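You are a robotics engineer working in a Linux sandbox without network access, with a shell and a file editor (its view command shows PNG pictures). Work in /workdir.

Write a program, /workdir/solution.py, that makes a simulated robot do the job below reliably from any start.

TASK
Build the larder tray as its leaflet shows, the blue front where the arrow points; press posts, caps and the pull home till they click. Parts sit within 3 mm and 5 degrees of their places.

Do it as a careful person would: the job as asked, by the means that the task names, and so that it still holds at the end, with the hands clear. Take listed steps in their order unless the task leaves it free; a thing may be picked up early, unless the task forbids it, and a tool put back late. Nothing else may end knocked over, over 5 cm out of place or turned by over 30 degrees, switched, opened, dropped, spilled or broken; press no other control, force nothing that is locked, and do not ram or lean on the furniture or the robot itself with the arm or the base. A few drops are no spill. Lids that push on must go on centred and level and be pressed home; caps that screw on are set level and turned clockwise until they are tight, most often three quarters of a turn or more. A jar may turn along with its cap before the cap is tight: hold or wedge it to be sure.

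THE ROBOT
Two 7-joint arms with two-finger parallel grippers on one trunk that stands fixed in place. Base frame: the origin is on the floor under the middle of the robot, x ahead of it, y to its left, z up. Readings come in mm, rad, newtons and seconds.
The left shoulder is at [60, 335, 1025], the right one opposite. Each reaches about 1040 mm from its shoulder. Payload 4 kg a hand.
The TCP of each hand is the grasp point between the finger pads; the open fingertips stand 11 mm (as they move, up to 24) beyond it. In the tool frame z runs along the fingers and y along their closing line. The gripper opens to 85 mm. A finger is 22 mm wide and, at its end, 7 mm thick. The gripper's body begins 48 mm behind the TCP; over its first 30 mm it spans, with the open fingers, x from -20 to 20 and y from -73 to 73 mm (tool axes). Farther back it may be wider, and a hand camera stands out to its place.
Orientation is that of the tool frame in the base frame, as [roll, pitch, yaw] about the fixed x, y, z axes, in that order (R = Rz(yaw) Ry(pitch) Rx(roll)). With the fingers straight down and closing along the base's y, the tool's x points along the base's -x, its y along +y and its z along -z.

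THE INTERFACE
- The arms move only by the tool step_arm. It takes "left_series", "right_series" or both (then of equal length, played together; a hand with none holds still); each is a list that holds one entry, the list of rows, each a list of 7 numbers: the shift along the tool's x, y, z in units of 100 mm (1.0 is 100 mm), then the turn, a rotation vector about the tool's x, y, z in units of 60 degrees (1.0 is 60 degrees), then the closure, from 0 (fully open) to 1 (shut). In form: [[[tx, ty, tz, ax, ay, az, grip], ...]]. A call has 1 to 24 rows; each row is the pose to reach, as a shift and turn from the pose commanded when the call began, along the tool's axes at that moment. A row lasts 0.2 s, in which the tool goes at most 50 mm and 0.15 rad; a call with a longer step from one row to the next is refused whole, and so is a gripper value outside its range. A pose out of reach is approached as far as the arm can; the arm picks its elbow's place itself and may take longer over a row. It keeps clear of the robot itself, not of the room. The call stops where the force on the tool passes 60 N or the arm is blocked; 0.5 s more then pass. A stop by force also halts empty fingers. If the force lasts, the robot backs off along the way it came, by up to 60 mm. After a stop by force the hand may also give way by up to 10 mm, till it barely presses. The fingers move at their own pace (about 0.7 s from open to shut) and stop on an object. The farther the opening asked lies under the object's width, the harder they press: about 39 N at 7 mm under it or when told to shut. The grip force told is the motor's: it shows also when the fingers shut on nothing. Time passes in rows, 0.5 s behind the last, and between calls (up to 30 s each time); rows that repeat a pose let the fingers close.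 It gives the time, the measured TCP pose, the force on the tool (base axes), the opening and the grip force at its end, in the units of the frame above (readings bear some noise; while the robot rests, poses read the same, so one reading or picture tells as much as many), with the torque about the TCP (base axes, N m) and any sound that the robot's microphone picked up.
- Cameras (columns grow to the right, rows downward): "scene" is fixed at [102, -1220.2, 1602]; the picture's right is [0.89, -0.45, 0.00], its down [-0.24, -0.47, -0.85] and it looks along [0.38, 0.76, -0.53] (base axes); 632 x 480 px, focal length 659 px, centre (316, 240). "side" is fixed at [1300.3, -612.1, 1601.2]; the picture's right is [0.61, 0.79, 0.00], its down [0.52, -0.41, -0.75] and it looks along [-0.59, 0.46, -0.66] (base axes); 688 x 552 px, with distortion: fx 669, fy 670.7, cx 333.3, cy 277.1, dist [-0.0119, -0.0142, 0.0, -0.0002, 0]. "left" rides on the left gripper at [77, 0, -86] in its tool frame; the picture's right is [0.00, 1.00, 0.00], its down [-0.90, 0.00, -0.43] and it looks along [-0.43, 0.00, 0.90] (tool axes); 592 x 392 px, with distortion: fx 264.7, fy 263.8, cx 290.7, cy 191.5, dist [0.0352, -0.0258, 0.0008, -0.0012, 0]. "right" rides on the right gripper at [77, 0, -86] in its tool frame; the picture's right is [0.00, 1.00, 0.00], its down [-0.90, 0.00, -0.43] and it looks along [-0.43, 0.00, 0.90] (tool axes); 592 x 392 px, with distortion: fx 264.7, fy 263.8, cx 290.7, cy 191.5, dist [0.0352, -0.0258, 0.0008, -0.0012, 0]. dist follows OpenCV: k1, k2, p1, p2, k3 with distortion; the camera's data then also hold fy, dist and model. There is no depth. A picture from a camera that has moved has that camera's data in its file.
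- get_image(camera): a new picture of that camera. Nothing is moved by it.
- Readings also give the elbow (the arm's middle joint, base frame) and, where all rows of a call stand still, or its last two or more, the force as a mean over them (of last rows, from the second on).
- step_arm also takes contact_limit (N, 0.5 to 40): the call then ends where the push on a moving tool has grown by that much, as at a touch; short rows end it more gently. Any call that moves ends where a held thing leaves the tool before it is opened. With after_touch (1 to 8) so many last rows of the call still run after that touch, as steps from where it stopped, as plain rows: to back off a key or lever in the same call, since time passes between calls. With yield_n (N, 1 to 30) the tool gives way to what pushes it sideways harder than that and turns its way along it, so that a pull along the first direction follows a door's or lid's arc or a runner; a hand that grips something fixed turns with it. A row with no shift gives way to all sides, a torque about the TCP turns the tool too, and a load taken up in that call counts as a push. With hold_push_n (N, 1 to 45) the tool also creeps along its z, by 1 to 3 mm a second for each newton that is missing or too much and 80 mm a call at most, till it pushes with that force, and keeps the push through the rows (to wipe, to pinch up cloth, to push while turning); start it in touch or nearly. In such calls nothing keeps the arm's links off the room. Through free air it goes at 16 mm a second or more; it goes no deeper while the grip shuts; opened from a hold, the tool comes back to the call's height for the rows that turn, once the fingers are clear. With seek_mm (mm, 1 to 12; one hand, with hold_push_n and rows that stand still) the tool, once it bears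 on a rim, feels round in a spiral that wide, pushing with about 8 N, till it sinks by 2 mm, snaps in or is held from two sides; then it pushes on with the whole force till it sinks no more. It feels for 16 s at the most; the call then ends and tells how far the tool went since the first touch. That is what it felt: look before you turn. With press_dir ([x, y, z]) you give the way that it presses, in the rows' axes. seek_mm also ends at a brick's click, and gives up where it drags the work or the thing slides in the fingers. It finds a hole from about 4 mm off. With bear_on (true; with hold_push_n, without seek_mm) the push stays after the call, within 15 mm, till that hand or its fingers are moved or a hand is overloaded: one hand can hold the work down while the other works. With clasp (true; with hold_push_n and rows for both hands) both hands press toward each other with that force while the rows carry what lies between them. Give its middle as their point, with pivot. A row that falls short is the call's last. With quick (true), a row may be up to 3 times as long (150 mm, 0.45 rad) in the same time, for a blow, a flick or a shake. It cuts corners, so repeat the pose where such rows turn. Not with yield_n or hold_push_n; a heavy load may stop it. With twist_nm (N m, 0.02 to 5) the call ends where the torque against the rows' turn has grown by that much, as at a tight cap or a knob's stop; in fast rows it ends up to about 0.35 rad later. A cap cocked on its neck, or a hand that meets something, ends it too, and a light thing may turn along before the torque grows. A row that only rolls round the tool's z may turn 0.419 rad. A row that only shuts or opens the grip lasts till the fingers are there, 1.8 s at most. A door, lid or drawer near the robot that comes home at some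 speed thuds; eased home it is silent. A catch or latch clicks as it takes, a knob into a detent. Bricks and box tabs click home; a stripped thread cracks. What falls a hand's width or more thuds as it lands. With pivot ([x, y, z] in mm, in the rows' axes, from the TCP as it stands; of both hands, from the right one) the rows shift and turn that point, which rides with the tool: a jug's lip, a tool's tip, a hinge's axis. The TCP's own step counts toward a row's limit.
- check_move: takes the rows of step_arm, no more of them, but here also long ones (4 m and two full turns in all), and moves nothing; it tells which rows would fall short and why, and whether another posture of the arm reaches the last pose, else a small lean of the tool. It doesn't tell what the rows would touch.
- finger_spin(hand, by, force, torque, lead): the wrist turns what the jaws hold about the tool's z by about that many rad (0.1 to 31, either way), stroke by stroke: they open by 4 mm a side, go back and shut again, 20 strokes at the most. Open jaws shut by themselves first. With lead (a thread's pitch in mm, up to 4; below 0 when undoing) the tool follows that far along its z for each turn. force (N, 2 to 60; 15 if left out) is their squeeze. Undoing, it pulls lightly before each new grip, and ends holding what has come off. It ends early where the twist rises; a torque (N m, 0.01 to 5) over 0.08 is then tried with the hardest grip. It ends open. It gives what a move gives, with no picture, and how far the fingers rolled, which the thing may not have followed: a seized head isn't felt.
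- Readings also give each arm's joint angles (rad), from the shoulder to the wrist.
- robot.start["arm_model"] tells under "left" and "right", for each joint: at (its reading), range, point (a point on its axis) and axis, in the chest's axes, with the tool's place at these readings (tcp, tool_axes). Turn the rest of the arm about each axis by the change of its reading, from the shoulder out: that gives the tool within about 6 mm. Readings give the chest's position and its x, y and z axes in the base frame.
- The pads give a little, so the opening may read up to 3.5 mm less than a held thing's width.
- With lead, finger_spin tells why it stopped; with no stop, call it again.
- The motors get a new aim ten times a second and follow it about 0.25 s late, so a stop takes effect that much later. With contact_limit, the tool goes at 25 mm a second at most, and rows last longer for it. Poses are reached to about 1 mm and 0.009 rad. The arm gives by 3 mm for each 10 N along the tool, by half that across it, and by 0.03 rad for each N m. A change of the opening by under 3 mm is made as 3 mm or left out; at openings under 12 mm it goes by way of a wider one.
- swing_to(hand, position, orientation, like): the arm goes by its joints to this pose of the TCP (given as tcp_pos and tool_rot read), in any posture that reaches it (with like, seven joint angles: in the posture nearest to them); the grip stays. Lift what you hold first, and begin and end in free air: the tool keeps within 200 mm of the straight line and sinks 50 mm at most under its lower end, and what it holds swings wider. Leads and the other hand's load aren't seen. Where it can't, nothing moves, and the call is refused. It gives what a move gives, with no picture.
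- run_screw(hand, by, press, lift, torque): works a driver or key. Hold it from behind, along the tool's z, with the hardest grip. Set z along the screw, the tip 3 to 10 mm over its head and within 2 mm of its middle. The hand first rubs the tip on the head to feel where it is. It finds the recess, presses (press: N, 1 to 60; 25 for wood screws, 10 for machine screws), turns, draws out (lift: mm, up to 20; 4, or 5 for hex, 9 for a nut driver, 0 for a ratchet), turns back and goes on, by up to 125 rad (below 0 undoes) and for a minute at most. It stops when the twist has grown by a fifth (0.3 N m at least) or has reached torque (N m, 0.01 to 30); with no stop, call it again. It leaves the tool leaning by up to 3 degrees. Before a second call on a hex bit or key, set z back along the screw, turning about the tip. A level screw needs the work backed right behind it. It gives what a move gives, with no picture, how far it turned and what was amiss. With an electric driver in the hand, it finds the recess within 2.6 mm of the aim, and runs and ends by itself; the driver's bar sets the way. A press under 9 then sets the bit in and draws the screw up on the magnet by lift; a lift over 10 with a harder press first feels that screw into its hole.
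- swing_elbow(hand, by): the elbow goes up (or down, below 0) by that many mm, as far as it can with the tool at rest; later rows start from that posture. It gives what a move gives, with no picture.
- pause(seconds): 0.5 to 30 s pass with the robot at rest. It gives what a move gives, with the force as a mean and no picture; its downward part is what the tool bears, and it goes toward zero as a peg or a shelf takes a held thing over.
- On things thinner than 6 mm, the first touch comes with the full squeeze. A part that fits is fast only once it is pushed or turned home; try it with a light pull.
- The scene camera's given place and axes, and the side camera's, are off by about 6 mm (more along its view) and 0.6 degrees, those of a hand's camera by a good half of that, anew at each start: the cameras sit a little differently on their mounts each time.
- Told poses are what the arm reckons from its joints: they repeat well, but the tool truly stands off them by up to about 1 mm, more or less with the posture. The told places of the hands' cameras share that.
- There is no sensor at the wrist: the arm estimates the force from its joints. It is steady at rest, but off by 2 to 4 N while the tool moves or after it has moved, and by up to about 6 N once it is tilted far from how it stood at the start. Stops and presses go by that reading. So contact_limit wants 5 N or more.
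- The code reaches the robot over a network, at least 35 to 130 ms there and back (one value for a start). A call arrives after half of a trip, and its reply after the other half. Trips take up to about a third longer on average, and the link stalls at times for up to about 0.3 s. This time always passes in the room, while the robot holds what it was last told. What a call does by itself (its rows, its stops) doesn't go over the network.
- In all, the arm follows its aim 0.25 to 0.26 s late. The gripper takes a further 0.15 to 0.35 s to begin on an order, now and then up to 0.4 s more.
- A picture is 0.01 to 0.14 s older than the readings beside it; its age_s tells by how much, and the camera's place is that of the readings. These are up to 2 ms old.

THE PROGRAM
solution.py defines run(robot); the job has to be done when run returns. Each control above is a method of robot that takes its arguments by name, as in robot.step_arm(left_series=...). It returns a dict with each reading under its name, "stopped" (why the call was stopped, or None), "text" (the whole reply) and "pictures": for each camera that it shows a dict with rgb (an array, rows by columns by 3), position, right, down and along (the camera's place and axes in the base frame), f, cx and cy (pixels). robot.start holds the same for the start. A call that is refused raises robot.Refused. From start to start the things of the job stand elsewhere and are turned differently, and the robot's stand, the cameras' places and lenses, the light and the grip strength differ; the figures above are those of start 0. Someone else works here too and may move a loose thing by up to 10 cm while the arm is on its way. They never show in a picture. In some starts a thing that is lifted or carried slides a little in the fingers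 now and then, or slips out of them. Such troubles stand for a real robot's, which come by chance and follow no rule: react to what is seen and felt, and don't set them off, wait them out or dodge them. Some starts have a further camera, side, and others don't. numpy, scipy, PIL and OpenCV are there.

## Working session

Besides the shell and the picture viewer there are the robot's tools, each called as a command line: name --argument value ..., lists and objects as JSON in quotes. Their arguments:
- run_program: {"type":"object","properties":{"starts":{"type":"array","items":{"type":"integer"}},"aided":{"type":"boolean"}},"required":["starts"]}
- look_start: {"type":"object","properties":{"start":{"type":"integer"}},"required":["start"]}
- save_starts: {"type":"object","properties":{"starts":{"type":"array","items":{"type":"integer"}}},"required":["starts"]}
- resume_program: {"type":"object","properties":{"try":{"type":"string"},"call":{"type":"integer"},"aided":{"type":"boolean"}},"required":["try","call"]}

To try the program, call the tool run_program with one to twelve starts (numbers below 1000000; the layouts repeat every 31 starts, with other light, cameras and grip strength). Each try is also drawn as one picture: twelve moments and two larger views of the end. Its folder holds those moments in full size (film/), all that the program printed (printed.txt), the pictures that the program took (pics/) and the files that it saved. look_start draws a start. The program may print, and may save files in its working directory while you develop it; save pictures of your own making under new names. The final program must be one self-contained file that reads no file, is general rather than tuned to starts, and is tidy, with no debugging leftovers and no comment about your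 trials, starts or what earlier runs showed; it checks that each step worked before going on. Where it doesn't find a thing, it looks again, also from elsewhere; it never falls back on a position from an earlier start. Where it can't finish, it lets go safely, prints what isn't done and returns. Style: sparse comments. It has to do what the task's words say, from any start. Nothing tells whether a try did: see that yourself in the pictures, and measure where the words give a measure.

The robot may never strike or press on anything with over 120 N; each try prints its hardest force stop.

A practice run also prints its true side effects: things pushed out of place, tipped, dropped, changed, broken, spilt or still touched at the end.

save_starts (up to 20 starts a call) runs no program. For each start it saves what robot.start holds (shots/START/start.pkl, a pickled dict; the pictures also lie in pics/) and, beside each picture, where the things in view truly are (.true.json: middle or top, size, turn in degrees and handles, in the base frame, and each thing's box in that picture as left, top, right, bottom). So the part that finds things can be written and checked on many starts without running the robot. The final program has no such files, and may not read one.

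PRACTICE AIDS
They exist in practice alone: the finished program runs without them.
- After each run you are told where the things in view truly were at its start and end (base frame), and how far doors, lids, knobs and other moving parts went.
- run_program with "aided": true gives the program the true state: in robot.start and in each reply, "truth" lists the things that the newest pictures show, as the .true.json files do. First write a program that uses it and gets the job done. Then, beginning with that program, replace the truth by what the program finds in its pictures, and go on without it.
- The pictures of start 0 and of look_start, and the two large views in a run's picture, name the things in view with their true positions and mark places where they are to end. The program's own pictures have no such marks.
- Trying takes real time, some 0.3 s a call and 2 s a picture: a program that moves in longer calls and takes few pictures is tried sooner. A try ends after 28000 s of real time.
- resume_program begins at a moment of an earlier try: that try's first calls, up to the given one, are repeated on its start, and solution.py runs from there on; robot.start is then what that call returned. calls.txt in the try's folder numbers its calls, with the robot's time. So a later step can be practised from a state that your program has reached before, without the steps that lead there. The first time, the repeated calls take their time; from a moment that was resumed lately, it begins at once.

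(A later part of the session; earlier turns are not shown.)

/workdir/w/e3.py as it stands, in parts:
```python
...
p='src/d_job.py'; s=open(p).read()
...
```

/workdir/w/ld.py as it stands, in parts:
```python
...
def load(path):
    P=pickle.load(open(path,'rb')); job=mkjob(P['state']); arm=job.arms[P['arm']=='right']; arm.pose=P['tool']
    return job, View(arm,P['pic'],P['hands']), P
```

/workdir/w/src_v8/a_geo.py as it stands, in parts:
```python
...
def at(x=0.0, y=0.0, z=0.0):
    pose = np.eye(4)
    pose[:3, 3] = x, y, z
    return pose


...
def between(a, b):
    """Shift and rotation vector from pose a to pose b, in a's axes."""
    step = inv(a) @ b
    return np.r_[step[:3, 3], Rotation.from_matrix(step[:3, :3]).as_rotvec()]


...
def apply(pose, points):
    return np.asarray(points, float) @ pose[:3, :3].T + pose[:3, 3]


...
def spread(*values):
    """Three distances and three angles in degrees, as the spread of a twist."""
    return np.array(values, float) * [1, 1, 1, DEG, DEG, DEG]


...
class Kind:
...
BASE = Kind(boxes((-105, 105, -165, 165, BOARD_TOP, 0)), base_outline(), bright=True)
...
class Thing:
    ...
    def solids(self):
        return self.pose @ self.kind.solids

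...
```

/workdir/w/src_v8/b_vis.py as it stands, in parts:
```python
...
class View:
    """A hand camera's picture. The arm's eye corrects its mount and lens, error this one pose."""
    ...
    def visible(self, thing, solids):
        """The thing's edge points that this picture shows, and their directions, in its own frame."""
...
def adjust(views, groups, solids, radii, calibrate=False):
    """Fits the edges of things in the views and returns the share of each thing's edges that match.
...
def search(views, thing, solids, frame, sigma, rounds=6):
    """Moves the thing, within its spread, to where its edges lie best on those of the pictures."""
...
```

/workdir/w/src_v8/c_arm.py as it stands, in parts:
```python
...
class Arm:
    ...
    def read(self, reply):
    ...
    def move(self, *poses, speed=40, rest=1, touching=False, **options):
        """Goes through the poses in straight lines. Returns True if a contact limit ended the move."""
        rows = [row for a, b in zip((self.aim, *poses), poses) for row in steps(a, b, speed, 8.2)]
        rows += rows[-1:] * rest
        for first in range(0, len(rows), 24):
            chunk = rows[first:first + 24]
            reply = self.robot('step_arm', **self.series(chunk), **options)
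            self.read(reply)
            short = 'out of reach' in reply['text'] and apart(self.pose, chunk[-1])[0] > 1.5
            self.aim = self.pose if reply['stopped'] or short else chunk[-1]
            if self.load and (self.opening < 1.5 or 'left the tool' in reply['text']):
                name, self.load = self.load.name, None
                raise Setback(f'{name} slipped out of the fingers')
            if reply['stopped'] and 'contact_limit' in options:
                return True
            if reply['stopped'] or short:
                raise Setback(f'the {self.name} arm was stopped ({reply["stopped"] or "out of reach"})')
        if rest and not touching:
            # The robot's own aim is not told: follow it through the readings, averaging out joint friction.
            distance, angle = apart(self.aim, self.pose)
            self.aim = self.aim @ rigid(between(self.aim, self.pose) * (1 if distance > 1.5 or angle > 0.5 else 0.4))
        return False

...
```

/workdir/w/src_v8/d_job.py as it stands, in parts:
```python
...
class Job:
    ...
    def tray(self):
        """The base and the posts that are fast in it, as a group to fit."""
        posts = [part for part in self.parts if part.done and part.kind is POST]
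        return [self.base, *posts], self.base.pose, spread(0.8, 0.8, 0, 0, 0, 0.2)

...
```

```bash
cd /workdir; d=runs/037_start2009; n=$(grep -n "== side pane 1" $d/log.txt | head -1 | cut -d: -f1); sed -n "$n,+55p" $d/log.txt | cut -c1-230
```

```text
== side pane 1 call 357 t=529.4 real=683 robot=624
  plan side pane 1: left cost 58/8 w 6/15 roll 0 dir [ 0.71  0.   -0.71] patch [ 0.  0. 19.] strain [20. 23. 13.] drag None (13s)
  fit[368] t=563 side pane 1 q=0.90/0.89 moved[-0.67 -0.16 -0.04 -0.    0.   -0.12]  
  fit[381] t=583 side pane 1 q=0.89/0.96 moved[ 1.25  1.28 -0.33  0.58 -0.1  -0.64] seat[  0.14   0.64 110.13   6.74  -0.06  -0.27] 
  fit[386] t=590 side pane 1 q=0.87/0.96 moved[ 0.04 -0.56  0.28 -0.4  -0.07  0.48] seat[-0.04 -0.58 91.5   4.99 -0.21  0.27] 
  fit[390] t=594 side pane 1 q=0.86/0.96 moved[-0.26 -0.26 -0.24 -0.34 -0.02 -0.03] seat[-0.58  0.04 74.52  4.75  0.04 -0.08] 
  fit[395] t=601 side pane 1 q=0.62/0.94 moved[-0.02  1.28  0.5  -4.06 -1.65  0.02] seat[-0.01  1.27  0.5  -4.06 -1.65 -0.  ] 
  setback at call 395
side pane 1 does not sit right check < mount < mount < persist < build < build < run
== setback call 395 t=600.9 real=766 robot=688
  guess[407] [90. -2. 29.] [4450.  680. 5543.]
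  guess[416] [90.  0. 28.] [12983.  1497. 16693.]
  settle[416] side pane 1 0.00 shares [0.92 0.9  0.91 0.9 ] odds 0.64 at [ 88. -23.  29.] up [-0.    0.05  1.  ] gap -9.4 moved 23 
  guess[427] [89.  4. 30.] [794.  62. 910.]
  guess[438] [90.  6. 28.] [ 9132.   944. 11649.]
  settle[438] side pane 1 0.93 shares [0.93 0.92 0.92 0.92] odds 0.82 at [91.  0. 28.] up [0.   0.05 1.  ] gap -1.6 moved 5 
== side pane 1 call 438 t=695.0 real=893 robot=741
  plan side pane 1: none
  rescue side pane 1: right cost 29/9 w 6/20 roll -6 dir [ 0.13  0.72 -0.68] patch [ 7.  0. 19.] strain [-37.  65.  44.] drag [0. 0. 0.] (25s)
  fit[445] t=740 side pane 1 q=0.86/0.97 moved[-0.35  0.16  0.11 -0.12  0.22  0.07] seat[-0.2   2.37 -0.88  2.6   0.03  0.06] 
== hand-over call 450 t=751.8 real=962 robot=783
  fit[458] t=769 side pane 1 q=0.91/0.18 moved[-0.1   0.54 -1.74  0.15  1.19  0.03]  
  handed[465] to left w 6 cost 9 goal True
  fit[473] t=798 side pane 1 q=0.76/0.20 moved[-2.15  0.05 -2.31  0.04  0.77 -0.15] seat[  0.32  -0.18 108.12  -5.91   0.75   0.74] 
  fit[476] t=801 side pane 1 q=0.86/0.17 moved[ 0.66 -0.76  0.07 -0.35  0.17  0.1 ] seat[ -0.05  -0.7  109.86  -6.98   0.33  -0.21] 
  fit[481] t=807 side pane 1 q=0.81/0.14 moved[-0.96  0.04 -1.64  0.02  0.43 -0.37] seat[-0.23  0.08 89.42 -6.52  0.3  -0.04] 
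  fit[485] t=811 side pane 1 q=0.78/0.18 moved[-0.65  0.25  0.22  0.33 -0.14  0.14] seat[ 0.06  0.51 75.47 -5.68 -0.42  0.16] 
  fit[490] t=817 side pane 1 q=0.78/0.30 moved[ 0.18 -1.23  8.14 -2.29  0.32  0.49] seat[ 0.22 -1.45  8.14 -2.29  0.32  0.51] 
  setback at call 490
side pane 1 does not sit right check < mount < mount < persist < build < build < run
== setback call 490 t=817.1 real=1051 robot=856
  guess[502] [92. -1. 35.] [4441.  707. 5648.]
  guess[511] [92. -1. 36.] [13527.  1543. 17591.]
  settle[511] side pane 1 0.94 shares [0.94 0.93 0.93 0.93] odds 0.76 at [91.  1. 36.] up [-0.01 -0.05  1.  ] gap -2.1 moved 3 
== side pane 1 call 511 t=850.3 real=1110 robot=877
  plan side pane 1: none
  rescue side pane 1: left cost 33/6 w 6/20 roll 3 dir [ 0.06 -0.78 -0.63] patch [-5.  0. 14.] strain [-37.  78.  48.] drag [ 0. -0.  0.] (28s)
  fit[517] t=892 side pane 1 q=0.74/0.26 moved[ 0.83  0.28  0.03  0.04 -0.22  0.17] seat[ 4.05  0.1   7.35 -2.82  0.06  1.06] 
   [519] stopped in row 2 (left hand): the force on the tool changed by as much as was asked; the commanded pose now lies on the row's line, as far along as the tool got
  setback at call 520
the fingers missed side pane 1 pick < mount < mount < persist < build < build < run
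== setback call 520 t=896.0 real=1172 robot=911
  guess[531] [90.  7. 39.] [4496.  694. 5802.]
  guess[540] [91. -1. 35.] [12561.  1416. 16328.]
  settle[540] side pane 1 0.93 shares [0.92 0.93 0.93 0.93] odds 0.75 at [90.  3. 35.] up [0.   0.04 1.  ] gap -2.4 moved 5 
== side pane 1 call 540 t=923.9 real=1234 robot=932
  plan side pane 1: none
  rescue side pane 1: left cost 36/6 w 6/14 roll 2 dir [ 0.06 -0.75 -0.66] patch [-13.   0.  13.] strain [-40.  79.  50.] drag [-0. -0.  0.] (24s)
  fit[547] t=968 side pane 1 q=0.89/0.32 moved[-0.24 -0.68 -0.01 -0.11  0.16  0.04] seat[-2.99 -0.6   5.66  2.4   0.11  0.97] 
   [549] stopped in row 2 (left hand): the force on the tool changed by as much as was asked; the commanded pose now lies on the row's line, as far along as the tool got
  setback at call 550
the fingers missed side pane 1 pick < mount < mount < persist < build < build < run
== setback call 550 t=972.1 real=1290 robot=964
  guess[561] [92.  2. 36.] [4723.  702. 6008.]
  guess[570] [92.  3. 36.] [13605.  1569. 18176.]
  settle[570] side pane 1 0.92 shares [0.91 0.91 0.92 0.91] odds 0.74 at [91.  1. 36.] up [0.   0.05 1.  ] gap -3.2 moved 2 
```

```bash
cd /workdir; awk '$1>=338 && $1<=358' runs/037_start2007/moves.txt | sed -E 's/step_arm //' | cut -c1-260; echo; awk '$1>=380 && $1<=456' runs/037_start2009/moves.txt | sed -E 's/step_arm //' | cut -c1-200
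```

```text
339 524.7 r 4 p [688.6, 70.2, 834.6] f [1.3, 0.5, 3.0] w 6.1 46.8 q [ 0.72  1.1   0.29  0.75 -0.13  1.09 -0.57] e [ 347  -87 1214] 
340 526.6 r 6 p [689.0, 70.2, 826.8] f [-0.6, -1.5, 2.1] w 6.1 46.5 q [ 0.72  1.11  0.29  0.75 -0.13  1.08 -0.57] e [ 349  -86 1210] 
343 529.0 r 4 p [689.0, 70.3, 826.7] f [-0.7, -1.6, 4.2] w 6.1 46.2 q [ 0.72  1.11  0.29  0.75 -0.13  1.08 -0.57] e [ 349  -86 1210] 
344 530.3 r 1 p [688.9, 70.2, 825.7] f [0.6, 1.6, 0.2] w 16.0 0.0 q [ 0.72  1.11  0.29  0.75 -0.13  1.08 -0.57] e [ 349  -86 1210] 
345 531.9 r 5 p [689.3, 70.1, 875.9] f [-0.5, -0.4, 2.3] w 16.0 0.1 q [ 0.71  1.07  0.29  0.68 -0.12  1.19 -0.56] e [ 345  -93 1225] 
349 545.0 r 18 p [480.8, -490.3, 1045.3] f [1.9, 0.8, 0.8] w 16.0 0.1 q [-0.14  0.09  0.41  1.87 -0.35  0.84  0.73] e [ 101 -342 1443] 
350 546.8 l 1 p [613.4, 179.6, 879.0] f [3.2, 5.5, 3.4] w 36.8 47.6 q [-0.94  1.55 -1.31  2.16 -0.12 -0.45  1.7 ] e [ 301  675 1041] 
351 548.0 l 3 p [613.4, 179.6, 879.0] f [3.3, 5.5, 3.4] w 36.8 48.0 q [-0.94  1.55 -1.31  2.16 -0.12 -0.45  1.7 ] e [ 301  675 1041] 
353 549.4 l 12 p [589.1, 225.1, 922.5] f [0.0, -2.6, 2.7] w 15.7 0.2 q [-1.02  1.25 -1.34  2.25 -0.34 -0.45  1.55] e [ 258  675 1163] stopped in row 3 (left hand): the held thing left the tool; the commanded pose is now the measured one
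355 552.6 l 10 p [479.8, 490.4, 1045.6] f [-1.5, -1.3, 1.3] w 15.7 0.1 q [-1.    0.12 -0.55  1.85 -0.18  0.8   0.57] e [  81  374 1443] 
357 555.6 l 9 p [635.2, 281.0, 952.9] f [-3.5, -0.2, 0.7] w 15.7 0.0 q [ 0.48  0.6   0.07  1.6   0.87  0.94 -0.83] e [ 275  224 1371] 
358 557.2 l 1 p [635.0, 281.3, 953.1] f [-3.5, -0.2, 0.6] w 85.1 0.0 q [ 0.48  0.6   0.07  1.6   0.87  0.94 -0.83] e [ 275  225 1371] 

382 586.8 l 2 p [799.2, 77.6, 935.4] f [0.1, -1.0, -1.0] w 6.1 37.3 q [-0.03  1.33 -0.78  0.25 -0.02  1.43  1.49] e [ 467  348 1130] 
383 588.3 l 4 p [798.9, 77.6, 922.1] f [-0.9, -0.7, -0.4] w 6.1 36.5 q [-0.04  1.34 -0.78  0.28 -0.02  1.41  1.5 ] e [ 468  352 1126] 
384 590.1 l 6 p [799.9, 77.9, 916.1] f [-0.3, -0.2, -0.6] w 6.1 36.8 q [-0.03  1.36 -0.78  0.25 -0.02  1.42  1.5 ] e [ 470  348 1119] 
387 592.5 l 4 p [800.0, 77.3, 907.5] f [-0.2, 0.1, -1.6] w 6.1 36.0 q [-0.04  1.35 -0.78  0.31 -0.02  1.38  1.51] e [ 469  355 1121] 
388 594.4 l 6 p [800.6, 77.9, 899.4] f [-0.3, -0.4, -0.5] w 6.1 36.7 q [-0.03  1.37 -0.77  0.26 -0.02  1.41  1.51] e [ 471  349 1111] 
391 597.6 l 8 p [801.9, 78.0, 886.2] f [0.6, -0.1, 8.6] w 6.1 36.7 q [-0.02  1.4  -0.77  0.24 -0.02  1.41  1.52] e [ 474  347 1101] 
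392 599.2 l 1 p [802.0, 78.1, 885.8] f [-0.9, -0.8, 0.7] w 16.0 0.1 q [-0.02  1.4  -0.77  0.23 -0.02  1.42  1.52] e [ 474  345 1100] 
393 600.9 l 5 p [794.9, 77.3, 929.3] f [-0.1, -0.1, -1.0] w 16.0 0.1 q [-0.02  1.33 -0.77  0.25 -0.03  1.45  1.48] e [ 468  347 1127] 
397 606.7 r 17 p [480.3, -490.3, 1044.8] f [-1.4, -0.4, 1.3] w 85.1 0.1 q [-0.04  0.09  0.51  1.87 -0.35  0.84  0.73] e [ 101 -338 1443] 
399 609.0 l 7 p [767.7, 195.8, 947.5] f [0.5, 0.2, -0.3] w 16.0 0.0 q [-0.41  1.03 -0.72  1.03 -0.22  0.92  0.94] e [ 386  479 1244] 
400 610.6 l 1 p [767.7, 195.6, 947.1] f [0.5, 0.1, -0.3] w 85.1 0.1 q [-0.41  1.03 -0.72  1.03 -0.22  0.92  0.94] e [ 387  479 1244] 
403 613.5 l 9 p [687.1, 47.3, 953.4] f [1.3, -0.6, -1.6] w 85.1 0.0 q [0.85 0.66 0.41 1.55 0.4  0.37 0.09] e [ 235  140 1357] 
406 615.5 l 4 p [726.5, -8.4, 960.1] f [1.2, -0.8, -1.1] w 85.1 0.0 q [0.82 1.03 0.43 0.67 0.21 1.24 0.22] e [ 311   68 1239] 
409 626.8 l 4 p [743.0, 30.0, 901.8] f [0.8, -0.6, -0.4] w 85.1 0.1 q [0.79 1.03 0.43 0.86 0.22 1.03 0.2 ] e [ 320   77 1238] 
412 630.1 l 12 p [752.1, 135.8, 893.4] f [0.9, -1.0, -1.2] w 85.1 0.1 q [-0.08  0.85 -0.26  1.37 -0.7   0.53  0.35] e [ 373  361 1305] 
415 632.9 l 8 p [719.5, 69.6, 893.4] f [1.6, -0.4, -1.1] w 85.1 0.0 q [ 0.99  0.88  0.84  1.58 -0.93  0.3  -0.78] e [ 245   60 1289] 
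418 664.5 l 15 p [479.6, 490.0, 1044.8] f [1.2, -1.5, -1.0] w 85.1 0.1 q [ 0.13  0.09  0.7   1.89 -0.39  0.84  0.77] e [ 104  331 1443] 
420 667.9 r 11 p [504.9, -151.0, 953.6] f [-1.2, 2.1, -0.2] w 85.1 0.0 q [ 1.29  0.63  0.73  1.73  0.41  0.94 -0.77] e [ 135  -90 1362] 
423 671.6 r 10 p [504.5, -368.8, 953.5] f [-1.7, -1.7, 0.9] w 85.1 0.1 q [-0.69  0.39 -0.16  2.01 -0.93  0.88  1.08] e [ 180 -436 1414] 
426 674.1 r 7 p [620.4, -359.6, 960.8] f [0.2, -5.3, 1.0] w 85.1 0.0 q [-0.36  0.93 -0.12  0.85 -0.42  1.71  0.69] e [ 373 -455 1277] 
429 686.1 r 8 p [479.8, -490.1, 1044.5] f [-1.0, -0.8, 0.1] w 85.1 0.0 q [-0.48  0.09  0.04  1.87 -0.3   0.82  0.68] e [  92 -353 1444] 
431 689.8 l 14 p [751.1, 140.2, 893.6] f [0.2, -1.0, -0.8] w 85.1 0.0 q [ 0.22  0.83  0.31  1.4  -1.23  0.79  0.66] e [ 367  268 1306] 
434 692.5 l 9 p [714.1, 44.8, 885.3] f [-0.2, -0.7, -0.3] w 85.1 0.0 q [ 1.23  1.15  1.17  1.44 -0.67  0.49 -0.11] e [ 196  -32 1192] 
437 695.0 l 8 p [741.6, 35.3, 902.9] f [1.2, -1.0, -1.3] w 85.1 0.0 q [ 0.96  1.13  0.99  0.89 -0.37  1.05  0.49] e [ 288   21 1198] 
440 729.2 l 16 p [479.8, 490.2, 1044.5] f [1.2, -1.8, -1.0] w 85.1 0.0 q [ 0.56  0.16  1.24  1.89 -0.53  0.9   0.92] e [ 126  300 1439] 
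441 733.4 swing_to l 0 p [480.3, 490.3, 1045.1] f [0.5, -1.1, -1.2] w 85.1 0.0 q [-0.54  0.1  -0.04  1.86 -0.27  0.82  0.65] e [  92  355 1444] 
442 735.1 r 1 p [480.2, -490.1, 1044.5] f [-1.1, 0.1, 0.0] w 20.3 0.1 q [-0.48  0.09  0.04  1.86 -0.3   0.82  0.68] e [  93 -353 1444] 
444 739.6 r 18 p [796.5, 14.2, 864.5] f [-0.7, -3.6, 0.1] w 20.3 0.0 q [ 0.07  1.3  -0.48  0.55 -0.37  1.06  1.56] e [ 464 -310 1140] 
446 741.1 r 2 p [799.6, 36.3, 843.0] f [-1.8, -4.3, 2.7] w 20.3 0.0 q [ 0.11  1.36 -0.47  0.47 -0.37  1.06  1.55] e [ 470 -292 1114] 
447 743.2 r 5 p [803.5, 57.6, 822.9] f [-2.1, -4.2, 1.4] w 20.3 0.1 q [ 0.15  1.43 -0.47  0.37 -0.36  1.08  1.52] e [ 472 -271 1087] 
448 744.6 r 1 p [802.9, 56.9, 824.3] f [11.7, -1.4, 1.1] w 8.8 37.0 q [ 0.17  1.46 -0.46  0.28 -0.36  1.15  1.51] e [ 473 -265 1074] 
449 745.9 r 3 p [802.8, 56.8, 824.4] f [11.7, -1.1, 0.6] w 8.8 36.6 q [ 0.17  1.46 -0.46  0.28 -0.36  1.16  1.51] e [ 473 -265 1074] 
450 751.8 r 17 p [797.5, 56.5, 950.4] f [-1.7, -3.6, 0.5] w 6.1 37.0 q [ 0.18  1.3  -0.44  0.23 -0.34  1.28  1.36] e [ 459 -262 1138] 
452 763.8 r 21 p [618.9, 180.0, 1036.2] f [-1.1, -5.1, -1.7] w 6.1 36.7 q [ 0.62  0.64  0.06  1.36 -0.94  0.51 -1.18] e [ 267 -188 1362] 
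454 767.4 l 14 p [584.1, 285.7, 1077.8] f [-0.2, -0.6, -1.5] w 85.1 0.1 q [-0.48  0.34 -0.13  1.74 -1.01  1.06 -0.52] e [ 182  400 1421] 
456 769.2 l 1 p [584.1, 285.9, 1077.9] f [-0.2, -0.8, -1.4] w 19.5 0.2 q [-0.48  0.34 -0.13  1.74 -1.01  1.06 -0.52] e [ 182  400 1421] 
```

View /workdir/runs/037_start2007/film.png

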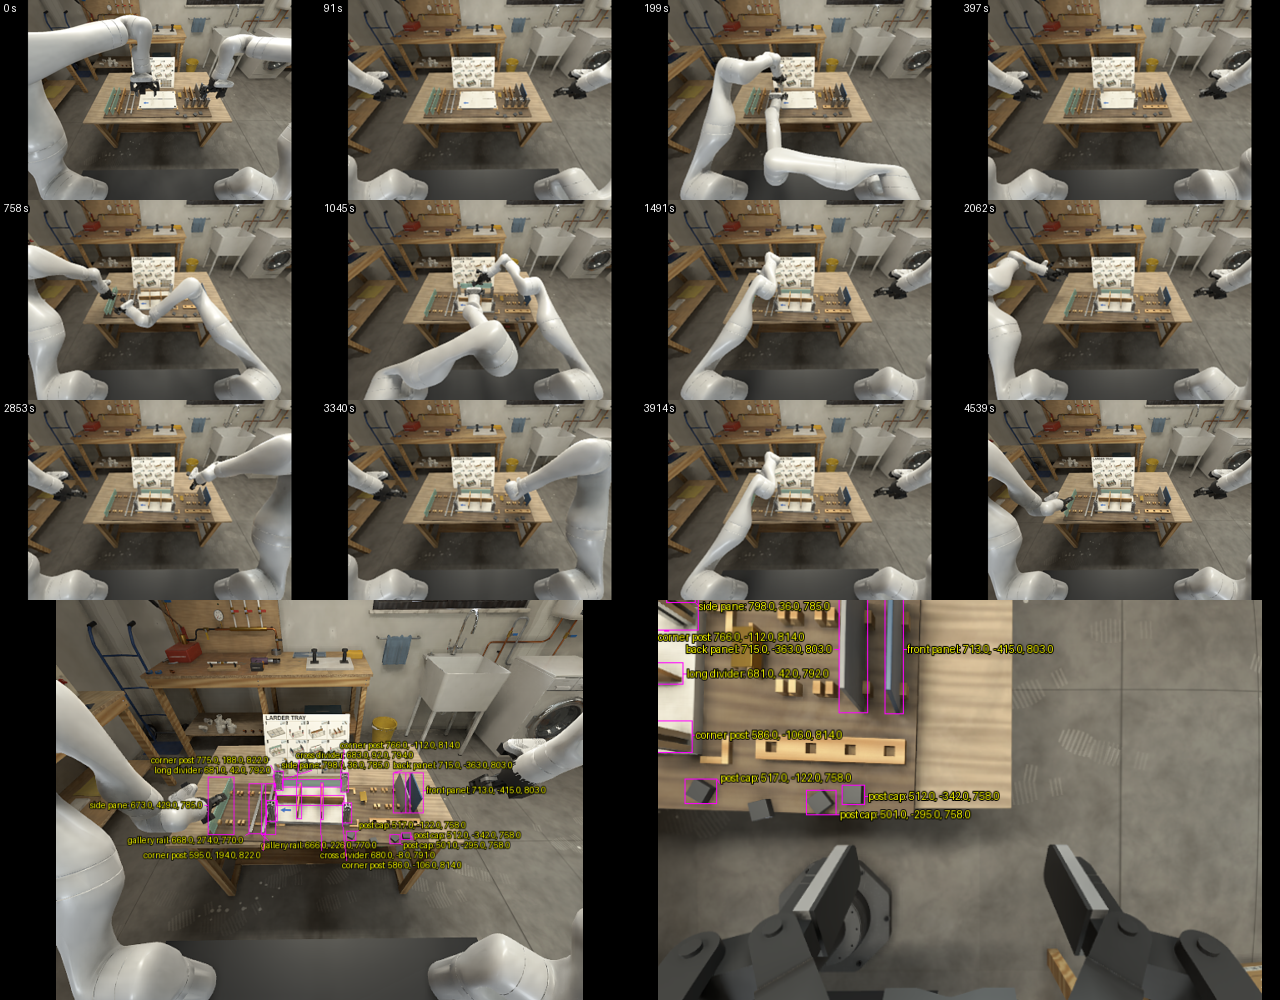

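```bash
cd /workdir/runs/037_start2009; python3 -c "
import cv2,numpy as np
a=[cv2.imread(f) for f in ('v0395_sidepane1.jpg','v0490_sidepane1.jpg')]
cv2.imwrite('/workdir/w/o.jpg',cv2.resize(np.vstack(a),None,fx=.7,fy=.7,interpolation=cv2.INTER_AREA))"; awk '$1>=466 && $1<=492' moves.txt | sed -E 's/step_arm //' | cut -c1-110
```

```text
467 788.5 l 24 p [740.3, 80.3, 1134.1] f [-0.5, -0.7, -1.3] w 6.1 36.7 q [-0.04  1.03 -0.39  0.29 -0.53  1.62 
468 790.8 l 8 p [798.6, 76.4, 934.0] f [-0.5, 0.1, -0.2] w 6.1 36.8 q [-0.02  1.32 -0.38  0.28 -0.5   1.44  1.
469 793.8 r 1 p [586.5, 119.7, 1093.2] f [0.0, -3.5, 2.1] w 85.1 0.2 q [ 0.57  0.45  0.08  1.49 -0.9   0.6  -1
471 797.8 r 16 p [652.6, 70.6, 949.6] f [-1.7, -1.0, 1.4] w 85.1 0.0 q [ 1.59  1.25  1.27  1.7   0.13 -0.01 -1
474 801.3 l 2 p [798.0, 75.4, 935.6] f [-0.1, -1.3, -1.7] w 6.1 36.6 q [-0.02  1.32 -0.38  0.26 -0.49  1.45  1
477 803.4 l 2 p [797.3, 75.5, 936.2] f [-0.5, -1.6, -1.9] w 6.1 37.0 q [-0.02  1.31 -0.38  0.28 -0.49  1.44  1
478 804.8 l 4 p [797.6, 74.9, 924.3] f [0.5, -1.0, -0.5] w 6.1 36.6 q [-0.02  1.32 -0.38  0.29 -0.49  1.43  1.
479 806.7 l 6 p [797.7, 75.5, 916.9] f [-0.7, -1.7, -0.8] w 6.1 37.0 q [-0.02  1.33 -0.38  0.31 -0.49  1.42  1
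482 808.9 l 3 p [797.9, 75.8, 909.7] f [0.5, -0.6, -0.7] w 6.1 36.3 q [-0.01  1.34 -0.37  0.28 -0.49  1.43  1.
483 810.7 l 6 p [798.4, 75.5, 902.9] f [-0.5, -1.2, -0.7] w 6.1 36.5 q [-0.01  1.35 -0.37  0.29 -0.49  1.42  1
486 813.8 l 7 p [799.4, 76.0, 891.7] f [-2.3, -0.8, 4.6] w 6.1 36.9 q [-0.02  1.37 -0.38  0.29 -0.49  1.41  1.
487 815.4 l 1 p [799.6, 76.2, 891.8] f [0.8, -1.6, -0.5] w 16.0 0.0 q [-0.02  1.37 -0.38  0.29 -0.49  1.41  1.
488 817.1 l 5 p [794.2, 76.3, 937.2] f [0.0, -1.7, -1.2] w 16.0 0.0 q [-0.01  1.32 -0.38  0.25 -0.48  1.48  1.
492 823.4 r 17 p [479.7, -490.0, 1043.5] f [-2.0, 0.5, 0.3] w 85.1 0.0 q [-0.49  0.09  0.02  1.87 -0.3   0.82 
```

View /workdir/w/o.jpg

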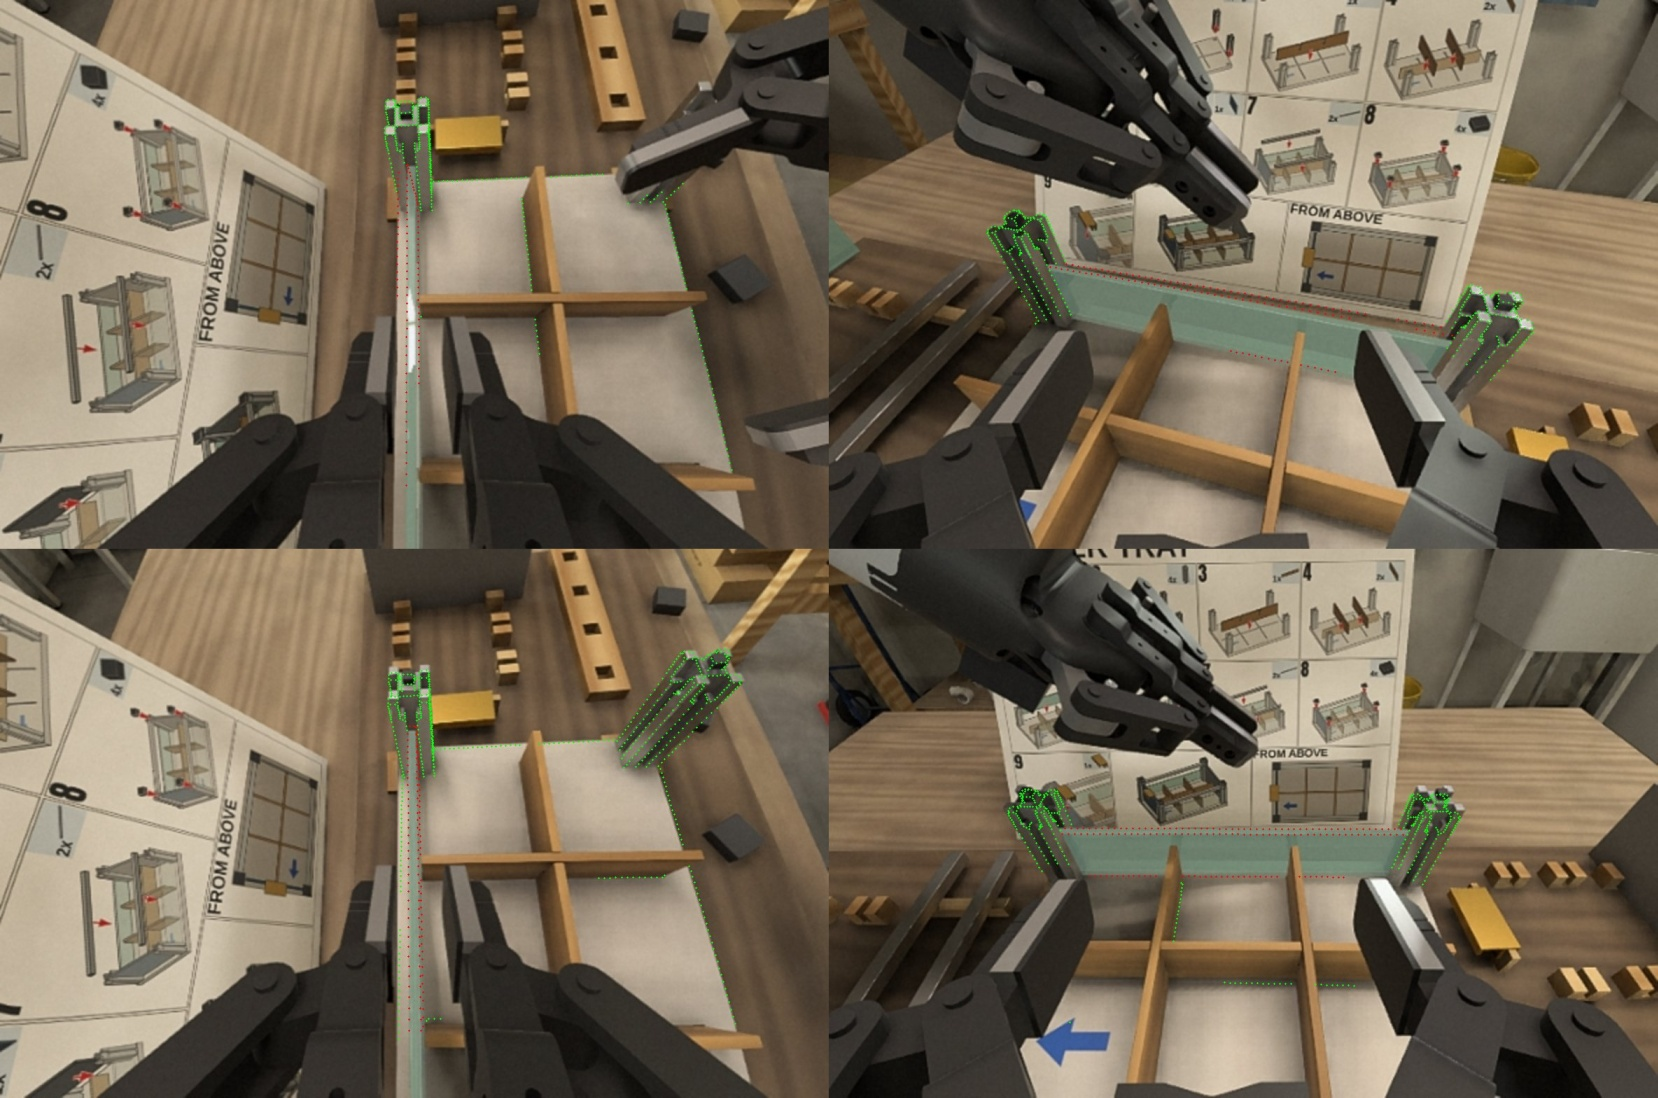

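```bash
cd /workdir/w; cat ld.py; cat t49.py; grep -n "base.pose" src/d_job.py | cut -c1-170
```

```text
import pickle,sys,glob,os,time
for f in sorted(glob.glob('/workdir/w/src/[a-y]_*.py')): exec(compile(open(f).read(),f,'exec'))
np.set_printoptions(precision=2, suppress=True, linewidth=200)
class FakeRobot:
    def __init__(s,n=0): s.start=pickle.load(open(f'/workdir/shots/{n}/start.pkl','rb'))
def mkjob(S,n=0):
    job=Job(FakeRobot(n))
    for t, v in zip([job.base, job.fixtures, *job.parts], S['things']): t.pose, t.done = v[0], v[2]
    for a, v in zip(job.arms, S['arms']):
        a.eye, a.aim, a.closure, k, a.hold = v; a.load = None if k is None else job.parts[k]
    return job
def load(path):
    P=pickle.load(open(path,'rb')); job=mkjob(P['state']); arm=job.arms[P['arm']=='right']; arm.pose=P['tool']
    return job, View(arm,P['pic'],P['hands']), P
exec(open('/workdir/w/t40.py').read().split("if __name__")[0].replace("tr=min(P['truth'],key=lambda t:norm(part.centre-t['centre']))","tr={'centre':job.base.pose[:3,3]}"))
def near(run,a,b): return [n for n in range(a,b+1) if os.path.exists(f'/workdir/runs/{run}/p{n:04d}.pkl')]
for a in sys.argv[1:]:
    run,k,n=a.split(':'); run=glob.glob(f'/workdir/runs/{run}_*')[0].split('/')[-1]; ns=near(run,0,int(n))[-6:]
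    print(a,end=' '); redo(run,int(k),[ns[:3],ns[3:]])
276:        cap = Thing('cap', CAP, pose=guess_cap(views, spot, self.base.pose))
287:                view = self.overlook(apply(self.base.pose, [x, y, BOARD_TOP]), 330)
288:                for spot in grey_spots(view, self.base.pose, self.solids()):
321:        frame, spots, best = self.base.pose, LOOKOUTS, (0.55, None)
365:            self.base.pose = guess_base(views[0])
366:            search(views, self.base, self.solids(self.base), self.base.pose, spread(5, 5, 12, 0, 0, 2))
367:            group = [self.base], self.base.pose, spread(9, 9, 20, 0, 0, 3)
370:            self.base.pose = None
379:            middle = self.base.pose[:3, 3]
386:            group = [self.base], self.base.pose, spread(9, 9, 9, 0, 0, 1)
393:        self.fixtures.pose = self.base.pose
396:                part.pose = self.base.pose @ (part.seat if part.done else part.home)
401:        return [self.base, *posts], self.base.pose, spread(0.8, 0.8, 0, 0, 0, 0.2)
459:                if gap(self.base.pose @ spot @ boxes((-25, 25, -38, 38, 2, 30)), self.solids()) > 0
482:                seat = self.base.pose @ goal
494:            cost = math.inf if grip.roll else grip.cost + price + delivery_cost(arm, kind, self.base.pose @ goal, grip.pose, world)
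503:            slant = lean(pitch, heading(self.base.pose) - arm.side * yaw) @ at(11, 0, -tip(0))
514:        spot = apply(inv(self.base.pose), end[:3, 3])[:2]
589:        return place is not None and norm(apply(self.base.pose @ place, part.kind.middle) - part.centre) < 8
631:        over = at(z=max(part.kind.gates) + HOVER) @ self.base.pose @ plan.goal @ upright(part.kind, plan.grip).pose
642:        middles = self.base.pose @ rigid(np.c_[spots, Rotation.random(len(spots), self.rng).as_rotvec()])
713:        start, end = (apply(inv(self.base.pose) @ tool @ arm.hold, arm.load.kind.middle) for tool in (arm.aim, goal))
720:            self.try_travel(arm, arm.drawn_in(at(*self.base.pose[:3, :3] @ (corner - end)) @ goal))
725:        return apply(inv(self.base.pose @ goal) @ part.pose, ends)[:, Z].max()
732:        seat = mate.pose = self.base.pose @ mate.seat
734:        sway = apply(inv(self.base.pose @ goal) @ mate.pose, [0, 0, gate])[X]
743:            seat = self.base.pose @ goal @ at(x, y) @ turn(Z, skew / max(kind.high[X], 40) / DEG)
785:        end = release_height(arm, kind, self.base.pose @ goal, arm.hold, self.solids(part))
789:        part.pose = self.base.pose @ goal
799:            seat = self.base.pose @ goal
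807:        spots = [self.base.pose @ at(x, 510 * arm.side, 120) for x in (-40, -120, 40)]
820:        errors = [between(self.base.pose @ seat, part.pose) / spread(1, 1, 1, roll, 1, 1) for _, seat in self.seats(part)]
854:        tray = self.base.pose @ boxes((-104, 104, -164, 164, 0, 110))
879:            part.seat = inv(self.base.pose) @ part.pose
885:            part.pose = self.base.pose @ part.seat
```

```bash
cd /workdir/w; cat > t50.py <<'EOF'
exec(open('/workdir/w/ld.py').read())
def views_of(run, ns):
    job, v, P = load(f'{run}/p{ns[-1]:04d}.pkl'); vs = []
    for n in ns:
        Q = pickle.load(open(f'{run}/p{n:04d}.pkl', 'rb')); vs.append(View(job.arms[Q['arm'] == 'right'], Q['pic'], Q['hands']))
    return job, vs
def joined(job):
    done = [p for p in job.parts if p.done]
    pieces = [(BASE, at())] + [(p.kind, p.seat) for p in done]
    edges = [(apply(pl, k.edges[0]), k.edges[1] @ pl[:3, :3].T) for k, pl in pieces]
    return Thing('tray', Kind(np.concatenate([pl @ k.solids for k, pl in pieces]), tuple(map(np.concatenate, zip(*edges)))), pose=job.base.pose), job.solids(job.base, job.fixtures, *done)
U = spread(1,1,1,1,1,1)
if __name__ == '__main__':
  for a in sys.argv[1:]:
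    run, ns = a.split(':'); run = glob.glob(f'/workdir/runs/*{run}')[-1]; ns = [int(n) for n in ns.split(',')]
    job, vs = views_of(run, ns); tray, others = joined(job); B = job.base.pose
    n = sum(len(v.visible(tray, others)[0]) for v in vs); print(a, 'n', n)
    for sigma in (spread(.5,.5,0,0,0,.1), spread(4,4,0,0,0,.7), spread(15,15,0,0,0,2), spread(4,4,3,1.5,2,.7), spread(10,10,5,2,3,2)):
        t = time.time(); tray.pose = B
        for v in vs: v.error = np.zeros(6)
        search(vs, tray, others, B, sigma, 18)
        q = adjust(vs, [([tray], B, sigma)], lambda _: others, (2.5, 1.5))[tray]
        print(f'   {q:.2f}', between(job.fixtures.pose, tray.pose) / U, f'{time.time()-t:.1f}s')
EOF
OMP_NUM_THREADS=1 python3 t50.py 2009:394,395 2009:472,473 2009:489,490 2009:505,508,511 2009:738,739 2007:397,398 2007:463,464 035_start2003:446,447 2008:756,757 2006:846,847
```

```text
2009:394,395 n 1257
   0.83 [ 1.19 -0.    0.   -0.   -0.   -0.14] 0.7s
   0.83 [ 1.24 -0.09  0.   -0.   -0.   -0.14] 0.7s
   0.83 [ 1.23 -0.09  0.   -0.   -0.   -0.15] 0.7s
   0.84 [ 1.13 -0.14 -0.03  0.05  0.06 -0.12] 0.7s
   0.83 [ 1.17 -0.09 -0.03  0.06  0.05 -0.14] 0.7s
2009:472,473 n 1558
   0.53 [-1.05 -0.9  -0.   -0.   -0.   -0.97] 0.7s
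   0.51 [-0.66 -1.16 -0.   -0.   -0.   -1.14] 0.7s
   0.52 [-0.67 -1.2  -0.   -0.   -0.   -1.14] 0.7s
   0.86 [ 2.02 -0.94  4.56 -0.16 -2.23 -1.04] 0.7s
   0.87 [ 2.   -0.95  4.59 -0.14 -2.23 -1.03] 0.7s
2009:489,490 n 1571
   0.55 [ 1.07 -1.42  0.   -0.   -0.   -1.51] 0.7s
   0.53 [ 1.96 -1.81  0.   -0.   -0.   -1.74] 0.7s
   0.53 [ 1.94 -1.81  0.   -0.   -0.   -1.72] 0.8s
   0.86 [ 2.12 -0.97  4.4  -0.23 -2.22 -1.05] 0.7s
   0.85 [ 2.12 -0.97  4.41 -0.23 -2.23 -1.05] 0.7s
2009:505,508,511 n 2291
   0.43 [ 0.06 -0.38  0.   -0.   -0.   -1.32] 1.0s
   0.46 [ 0.13 -1.07  0.   -0.   -0.   -1.15] 1.1s
   0.46 [ 0.18 -1.06  0.   -0.   -0.   -1.13] 1.1s
   0.88 [ 1.46 -0.98  4.18 -0.18 -2.2  -0.98] 1.0s
   0.88 [ 1.47 -0.98  4.18 -0.19 -2.2  -0.99] 1.1s
2009:738,739 n 1529
   0.55 [-0.98 -7.65  0.   -0.   -0.   -1.62] 0.7s
   0.49 [ 1.68 -8.27  0.   -0.   -0.   -2.38] 0.7s
   0.48 [ 1.69 -8.27  0.   -0.   -0.   -2.41] 0.7s
   0.87 [ 1.93 -7.42  4.58 -0.21 -2.27 -1.61] 0.7s
   0.87 [ 1.92 -7.43  4.56 -0.2  -2.27 -1.61] 0.7s
2007:397,398 n 1366
   0.62 [-1.54  1.99  0.    0.   -0.    0.61] 0.7s
   0.60 [-4.7   1.86  0.    0.   -0.    1.63] 0.7s
   0.60 [-4.71  1.81  0.    0.   -0.    1.64] 0.8s
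   0.89 [-4.92  3.25  4.52  1.51  0.1   1.63] 0.7s
   0.89 [-4.94  3.22  4.57  1.5   0.09  1.64] 0.8s
2007:463,464 n 1120
   0.41 [-4.36 16.63  0.    0.    0.    1.69] 0.7s
   0.54 [-8.87 19.29  0.    0.    0.    3.34] 0.7s
   0.54 [-8.91 19.31  0.    0.    0.    3.36] 0.7s
   0.88 [-8.46 20.82  4.82  1.6   0.01  3.36] 0.7s
   0.88 [-8.45 20.79  4.89  1.59 -0.    3.35] 0.7s
035_start2003:446,447 n 2
   0.00 [ 1.55  0.3   0.   -0.   -0.    0.6 ] 0.1s
   0.30 [-2.47  0.12  0.   -0.   -0.    0.24] 0.1s
   0.00 [-3.06 12.12 -0.   -0.   -0.    0.41] 0.1s
   0.40 [-1.96 -1.51 -1.14  0.82 -0.93  0.41] 0.1s
   0.00 [-2.88  8.37  2.01 -0.05  0.72  0.22] 0.1s
2008:756,757 n 1037
   0.83 [ 0.09  0.42  0.    0.   -0.    0.07] 0.7s
   0.83 [ 0.05  0.37  0.    0.   -0.    0.07] 0.7s
   0.83 [ 0.05  0.36  0.    0.   -0.    0.07] 0.7s
   0.83 [ 0.38  0.33 -0.17  0.01 -0.16  0.09] 0.7s
   0.83 [ 0.39  0.33 -0.18  0.01 -0.16  0.09] 0.7s
2006:846,847 n 950
   0.68 [-0.82  0.    0.   -0.   -0.   -0.64] 0.8s
   0.52 [ 0.65  1.66 -0.   -0.   -0.   -0.34] 0.7s
   0.53 [ 0.64  1.6  -0.   -0.   -0.   -0.33] 0.7s
   0.60 [ 0.32  2.08  1.53  0.17  0.62 -0.52] 0.8s
   0.59 [ 0.56  1.34  3.42 -0.33  0.5  -0.5 ] 0.8s
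```

```bash
cd /workdir/runs/037_start2006; python3 -c "
import cv2,numpy as np
a=[cv2.imread(f) for f in ('v0414_sidepane1.jpg','v0535_frontpanel.jpg','v0831_pull.jpg','v0847_pull.jpg')]
cv2.imwrite('/workdir/w/o.jpg',cv2.resize(np.vstack([np.hstack(a[:2]),a[3]]),None,fx=.7,fy=.7,interpolation=cv2.INTER_AREA))"; head -3 log.txt | cut -c1-200;  grep -E "fit\[" log.txt | awk '{print $1,$3,$4,$5,$6}' | sed -E 's/moved.*//' | tr '\n' ' ' | sed -E 's/fit//g' | cut -c1-3500; sed -n '/== side pane 1/,+8p' log.txt | cut -c1-200
```

```text
[715.71 -78.51 766.17] 0.20686802410807312 [array([-0.16,  5.7 , -3.17]), array([2.35, 0.17, 0.4 ])]
  cap[61-70] spot [-190. -378.  -12.] q [0.57] [-189.82 -377.01  -12.3 ] up [-0.59  0.01  0.81] 
  cap[70-79] spot [-164. -150.  -12.] q [0.34] None
[130] post 1 q=0.88/0.00  [147] post 1 q=0.72/0.95  [152] post 1 q=0.66/0.97  [157] post 1 q=0.71/0.97  [177] post 2 q=0.78/0.00  [190] post 2 q=0.78/0.96  [195] post 2 q=0.76/0.99  [200] post 2 q=0.83/0.99  [215] post 3 q=0.75/0.00  [227] post 3 q=0.66/0.97  [232] post 3 q=0.72/0.95  [237] post 3 q=0.75/0.97  [253] post 4 q=0.73/0.93  [265] post 4 q=0.80/0.97  [270] post 4 q=0.79/0.98  [275] post 4 q=0.78/0.97  [280] post 4 q=0.81/0.97  [304] long divider q=0.95/0.94  [317] long divider q=0.87/0.91  [320] long divider q=0.88/0.85  [325] long divider q=0.90/0.54  [330] long divider q=0.92/0.81  [338] cross divider 1 q=0.86/0.91 [351] cross divider 1 q=0.93/0.98 [356] cross divider 1 q=0.84/0.98 [360] cross divider 1 q=0.90/0.97 [364] cross divider 1 q=0.92/0.98 [369] cross divider 1 q=0.89/0.98 [375] cross divider 2 q=0.93/0.87 [387] cross divider 2 q=0.92/0.96 [390] cross divider 2 q=0.93/0.96 [395] cross divider 2 q=0.91/0.97 [399] cross divider 2 q=0.92/0.94 [403] cross divider 2 q=0.81/0.92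 [408] cross divider 2 q=0.90/0.96 [414] side pane 1 q=0.74/0.89 [418] side pane 1 q=0.90/0.86 [430] side pane 1 q=0.83/0.95 [430] side pane 1 q=0.91/0.94 [435] side pane 1 q=0.87/0.92 [440] side pane 1 q=0.88/0.91 [444] side pane 1 q=0.85/0.97 [449] side pane 1 q=0.88/0.91 [460] side pane 2 q=0.87/0.00 [473] side pane 2 q=0.89/0.97 [476] side pane 2 q=0.95/0.96 [481] side pane 2 q=0.95/0.97 [485] side pane 2 q=0.94/0.97 [490] side pane 2 q=0.91/0.93 [499] back panel q=0.83/0.83  [512] back panel q=0.82/0.98  [515] back panel q=0.81/0.97  [520] back panel q=0.81/0.96  [524] back panel q=0.81/0.97  [529] back panel q=0.78/0.95  [535] front panel q=0.70/0.78  [541] front panel q=0.62/0.80  [553] front panel q=0.81/0.93  [556] front panel q=0.83/0.92  [561] front panel q=0.79/0.93  [565] front panel q=0.89/0.91  [570] front panel q=0.70/0.88  [576] rail 1 q=0.94/0.88  [588] rail 1 q=0.85/0.91  [593] rail 1 q=0.82/0.86  [598] rail 1 q=0.86/0.87  [603] rail 1 q=0.84/0.88  [617] rail 2 q=0.89/0.84  [630] rail 2 q=0.90/0.90  [635] rail 2 q=0.83/0.85  [640] rail 2 q=0.96/0.91  [646] cap 1 q=0.82/0.52  [660] cap 1 q=0.75/0.85  [668] cap 1 q=0.73/0.87  [676] cap 1 q=0.80/0.88  [686] cap 1 q=0.76/0.86  [691] cap 1 q=0.78/0.90  [707] cap 2 q=0.76/0.19  [720] cap 2 q=0.90/0.96  [723] cap 2 q=0.90/0.92  [728] cap 2 q=0.88/0.97  [733] cap 2 q=0.83/0.98  [746] cap 3 q=0.76/0.59  [758] cap 3 q=0.84/0.86  [763] cap 3 q=0.81/0.88  [768] cap 3 q=0.81/0.88  [773] cap 3 q=0.78/0.89  [787] cap 4 q=0.89/0.00  [799] cap 4 q=0.86/0.39  [804] cap 4 q=0.90/0.41  [809] cap 4 q=0.75/0.79  [814] cap 4 q=0.91/0.88  [831] pull q=0.90/0.50  [847] pull q=0.64/0.31  [850] pull q=0.70/0.46  [855] pull q=0.83/0.39  [860] pull q=0.72/0.62  
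== side pane 1 call 408 t=580.2 real=684 robot=615
  plan side pane 1: right cost 63/15 w 6/15 roll 2 dir [ 0.77  0.02 -0.64] patch [-12.   0.  19.] strain [-32.  56.  30.] drag None (7s)
  fit[414] t=594 side pane 1 q=0.74/0.89 moved[-19.51   1.43  -0.91   0.     0.     0.05]  
  plan side pane 1: right cost 63/13 w 6/15 roll 2 dir [ 0.71  0.02 -0.71] patch [-12.   0.  19.] strain [-38.  58.  32.] drag None (5s)
  fit[418] t=601 side pane 1 q=0.90/0.86 moved[ 0.01  1.06 -0.05  1.28  0.06 -0.01]  
  fit[430] t=622 side pane 1 q=0.83/0.95 moved[-1.65 -1.81  4.12 -0.75 -0.61 -0.39] seat[ -2.65  -2.2  114.36  -7.28  -0.69  -0.33] 
  fit[430] t=622 side pane 1 q=0.91/0.94 moved[-0.53  0.   -0.15  0.13 -0.08  0.09] seat[ 16.67  -2.39 114.45  -7.15  -0.77  -0.19] 
  fit[435] t=628 side pane 1 q=0.87/0.92 moved[-0.18  0.56  0.63 -0.01  0.03  0.13] seat[  0.02   0.42 110.6   -6.49   0.26  -0.09] 
  fit[440] t=633 side pane 1 q=0.88/0.91 moved[-0.41 -0.68 -0.96  0.13 -0.32  0.17] seat[-1.07 -1.12 90.28 -5.87 -0.41  0.08] 
```

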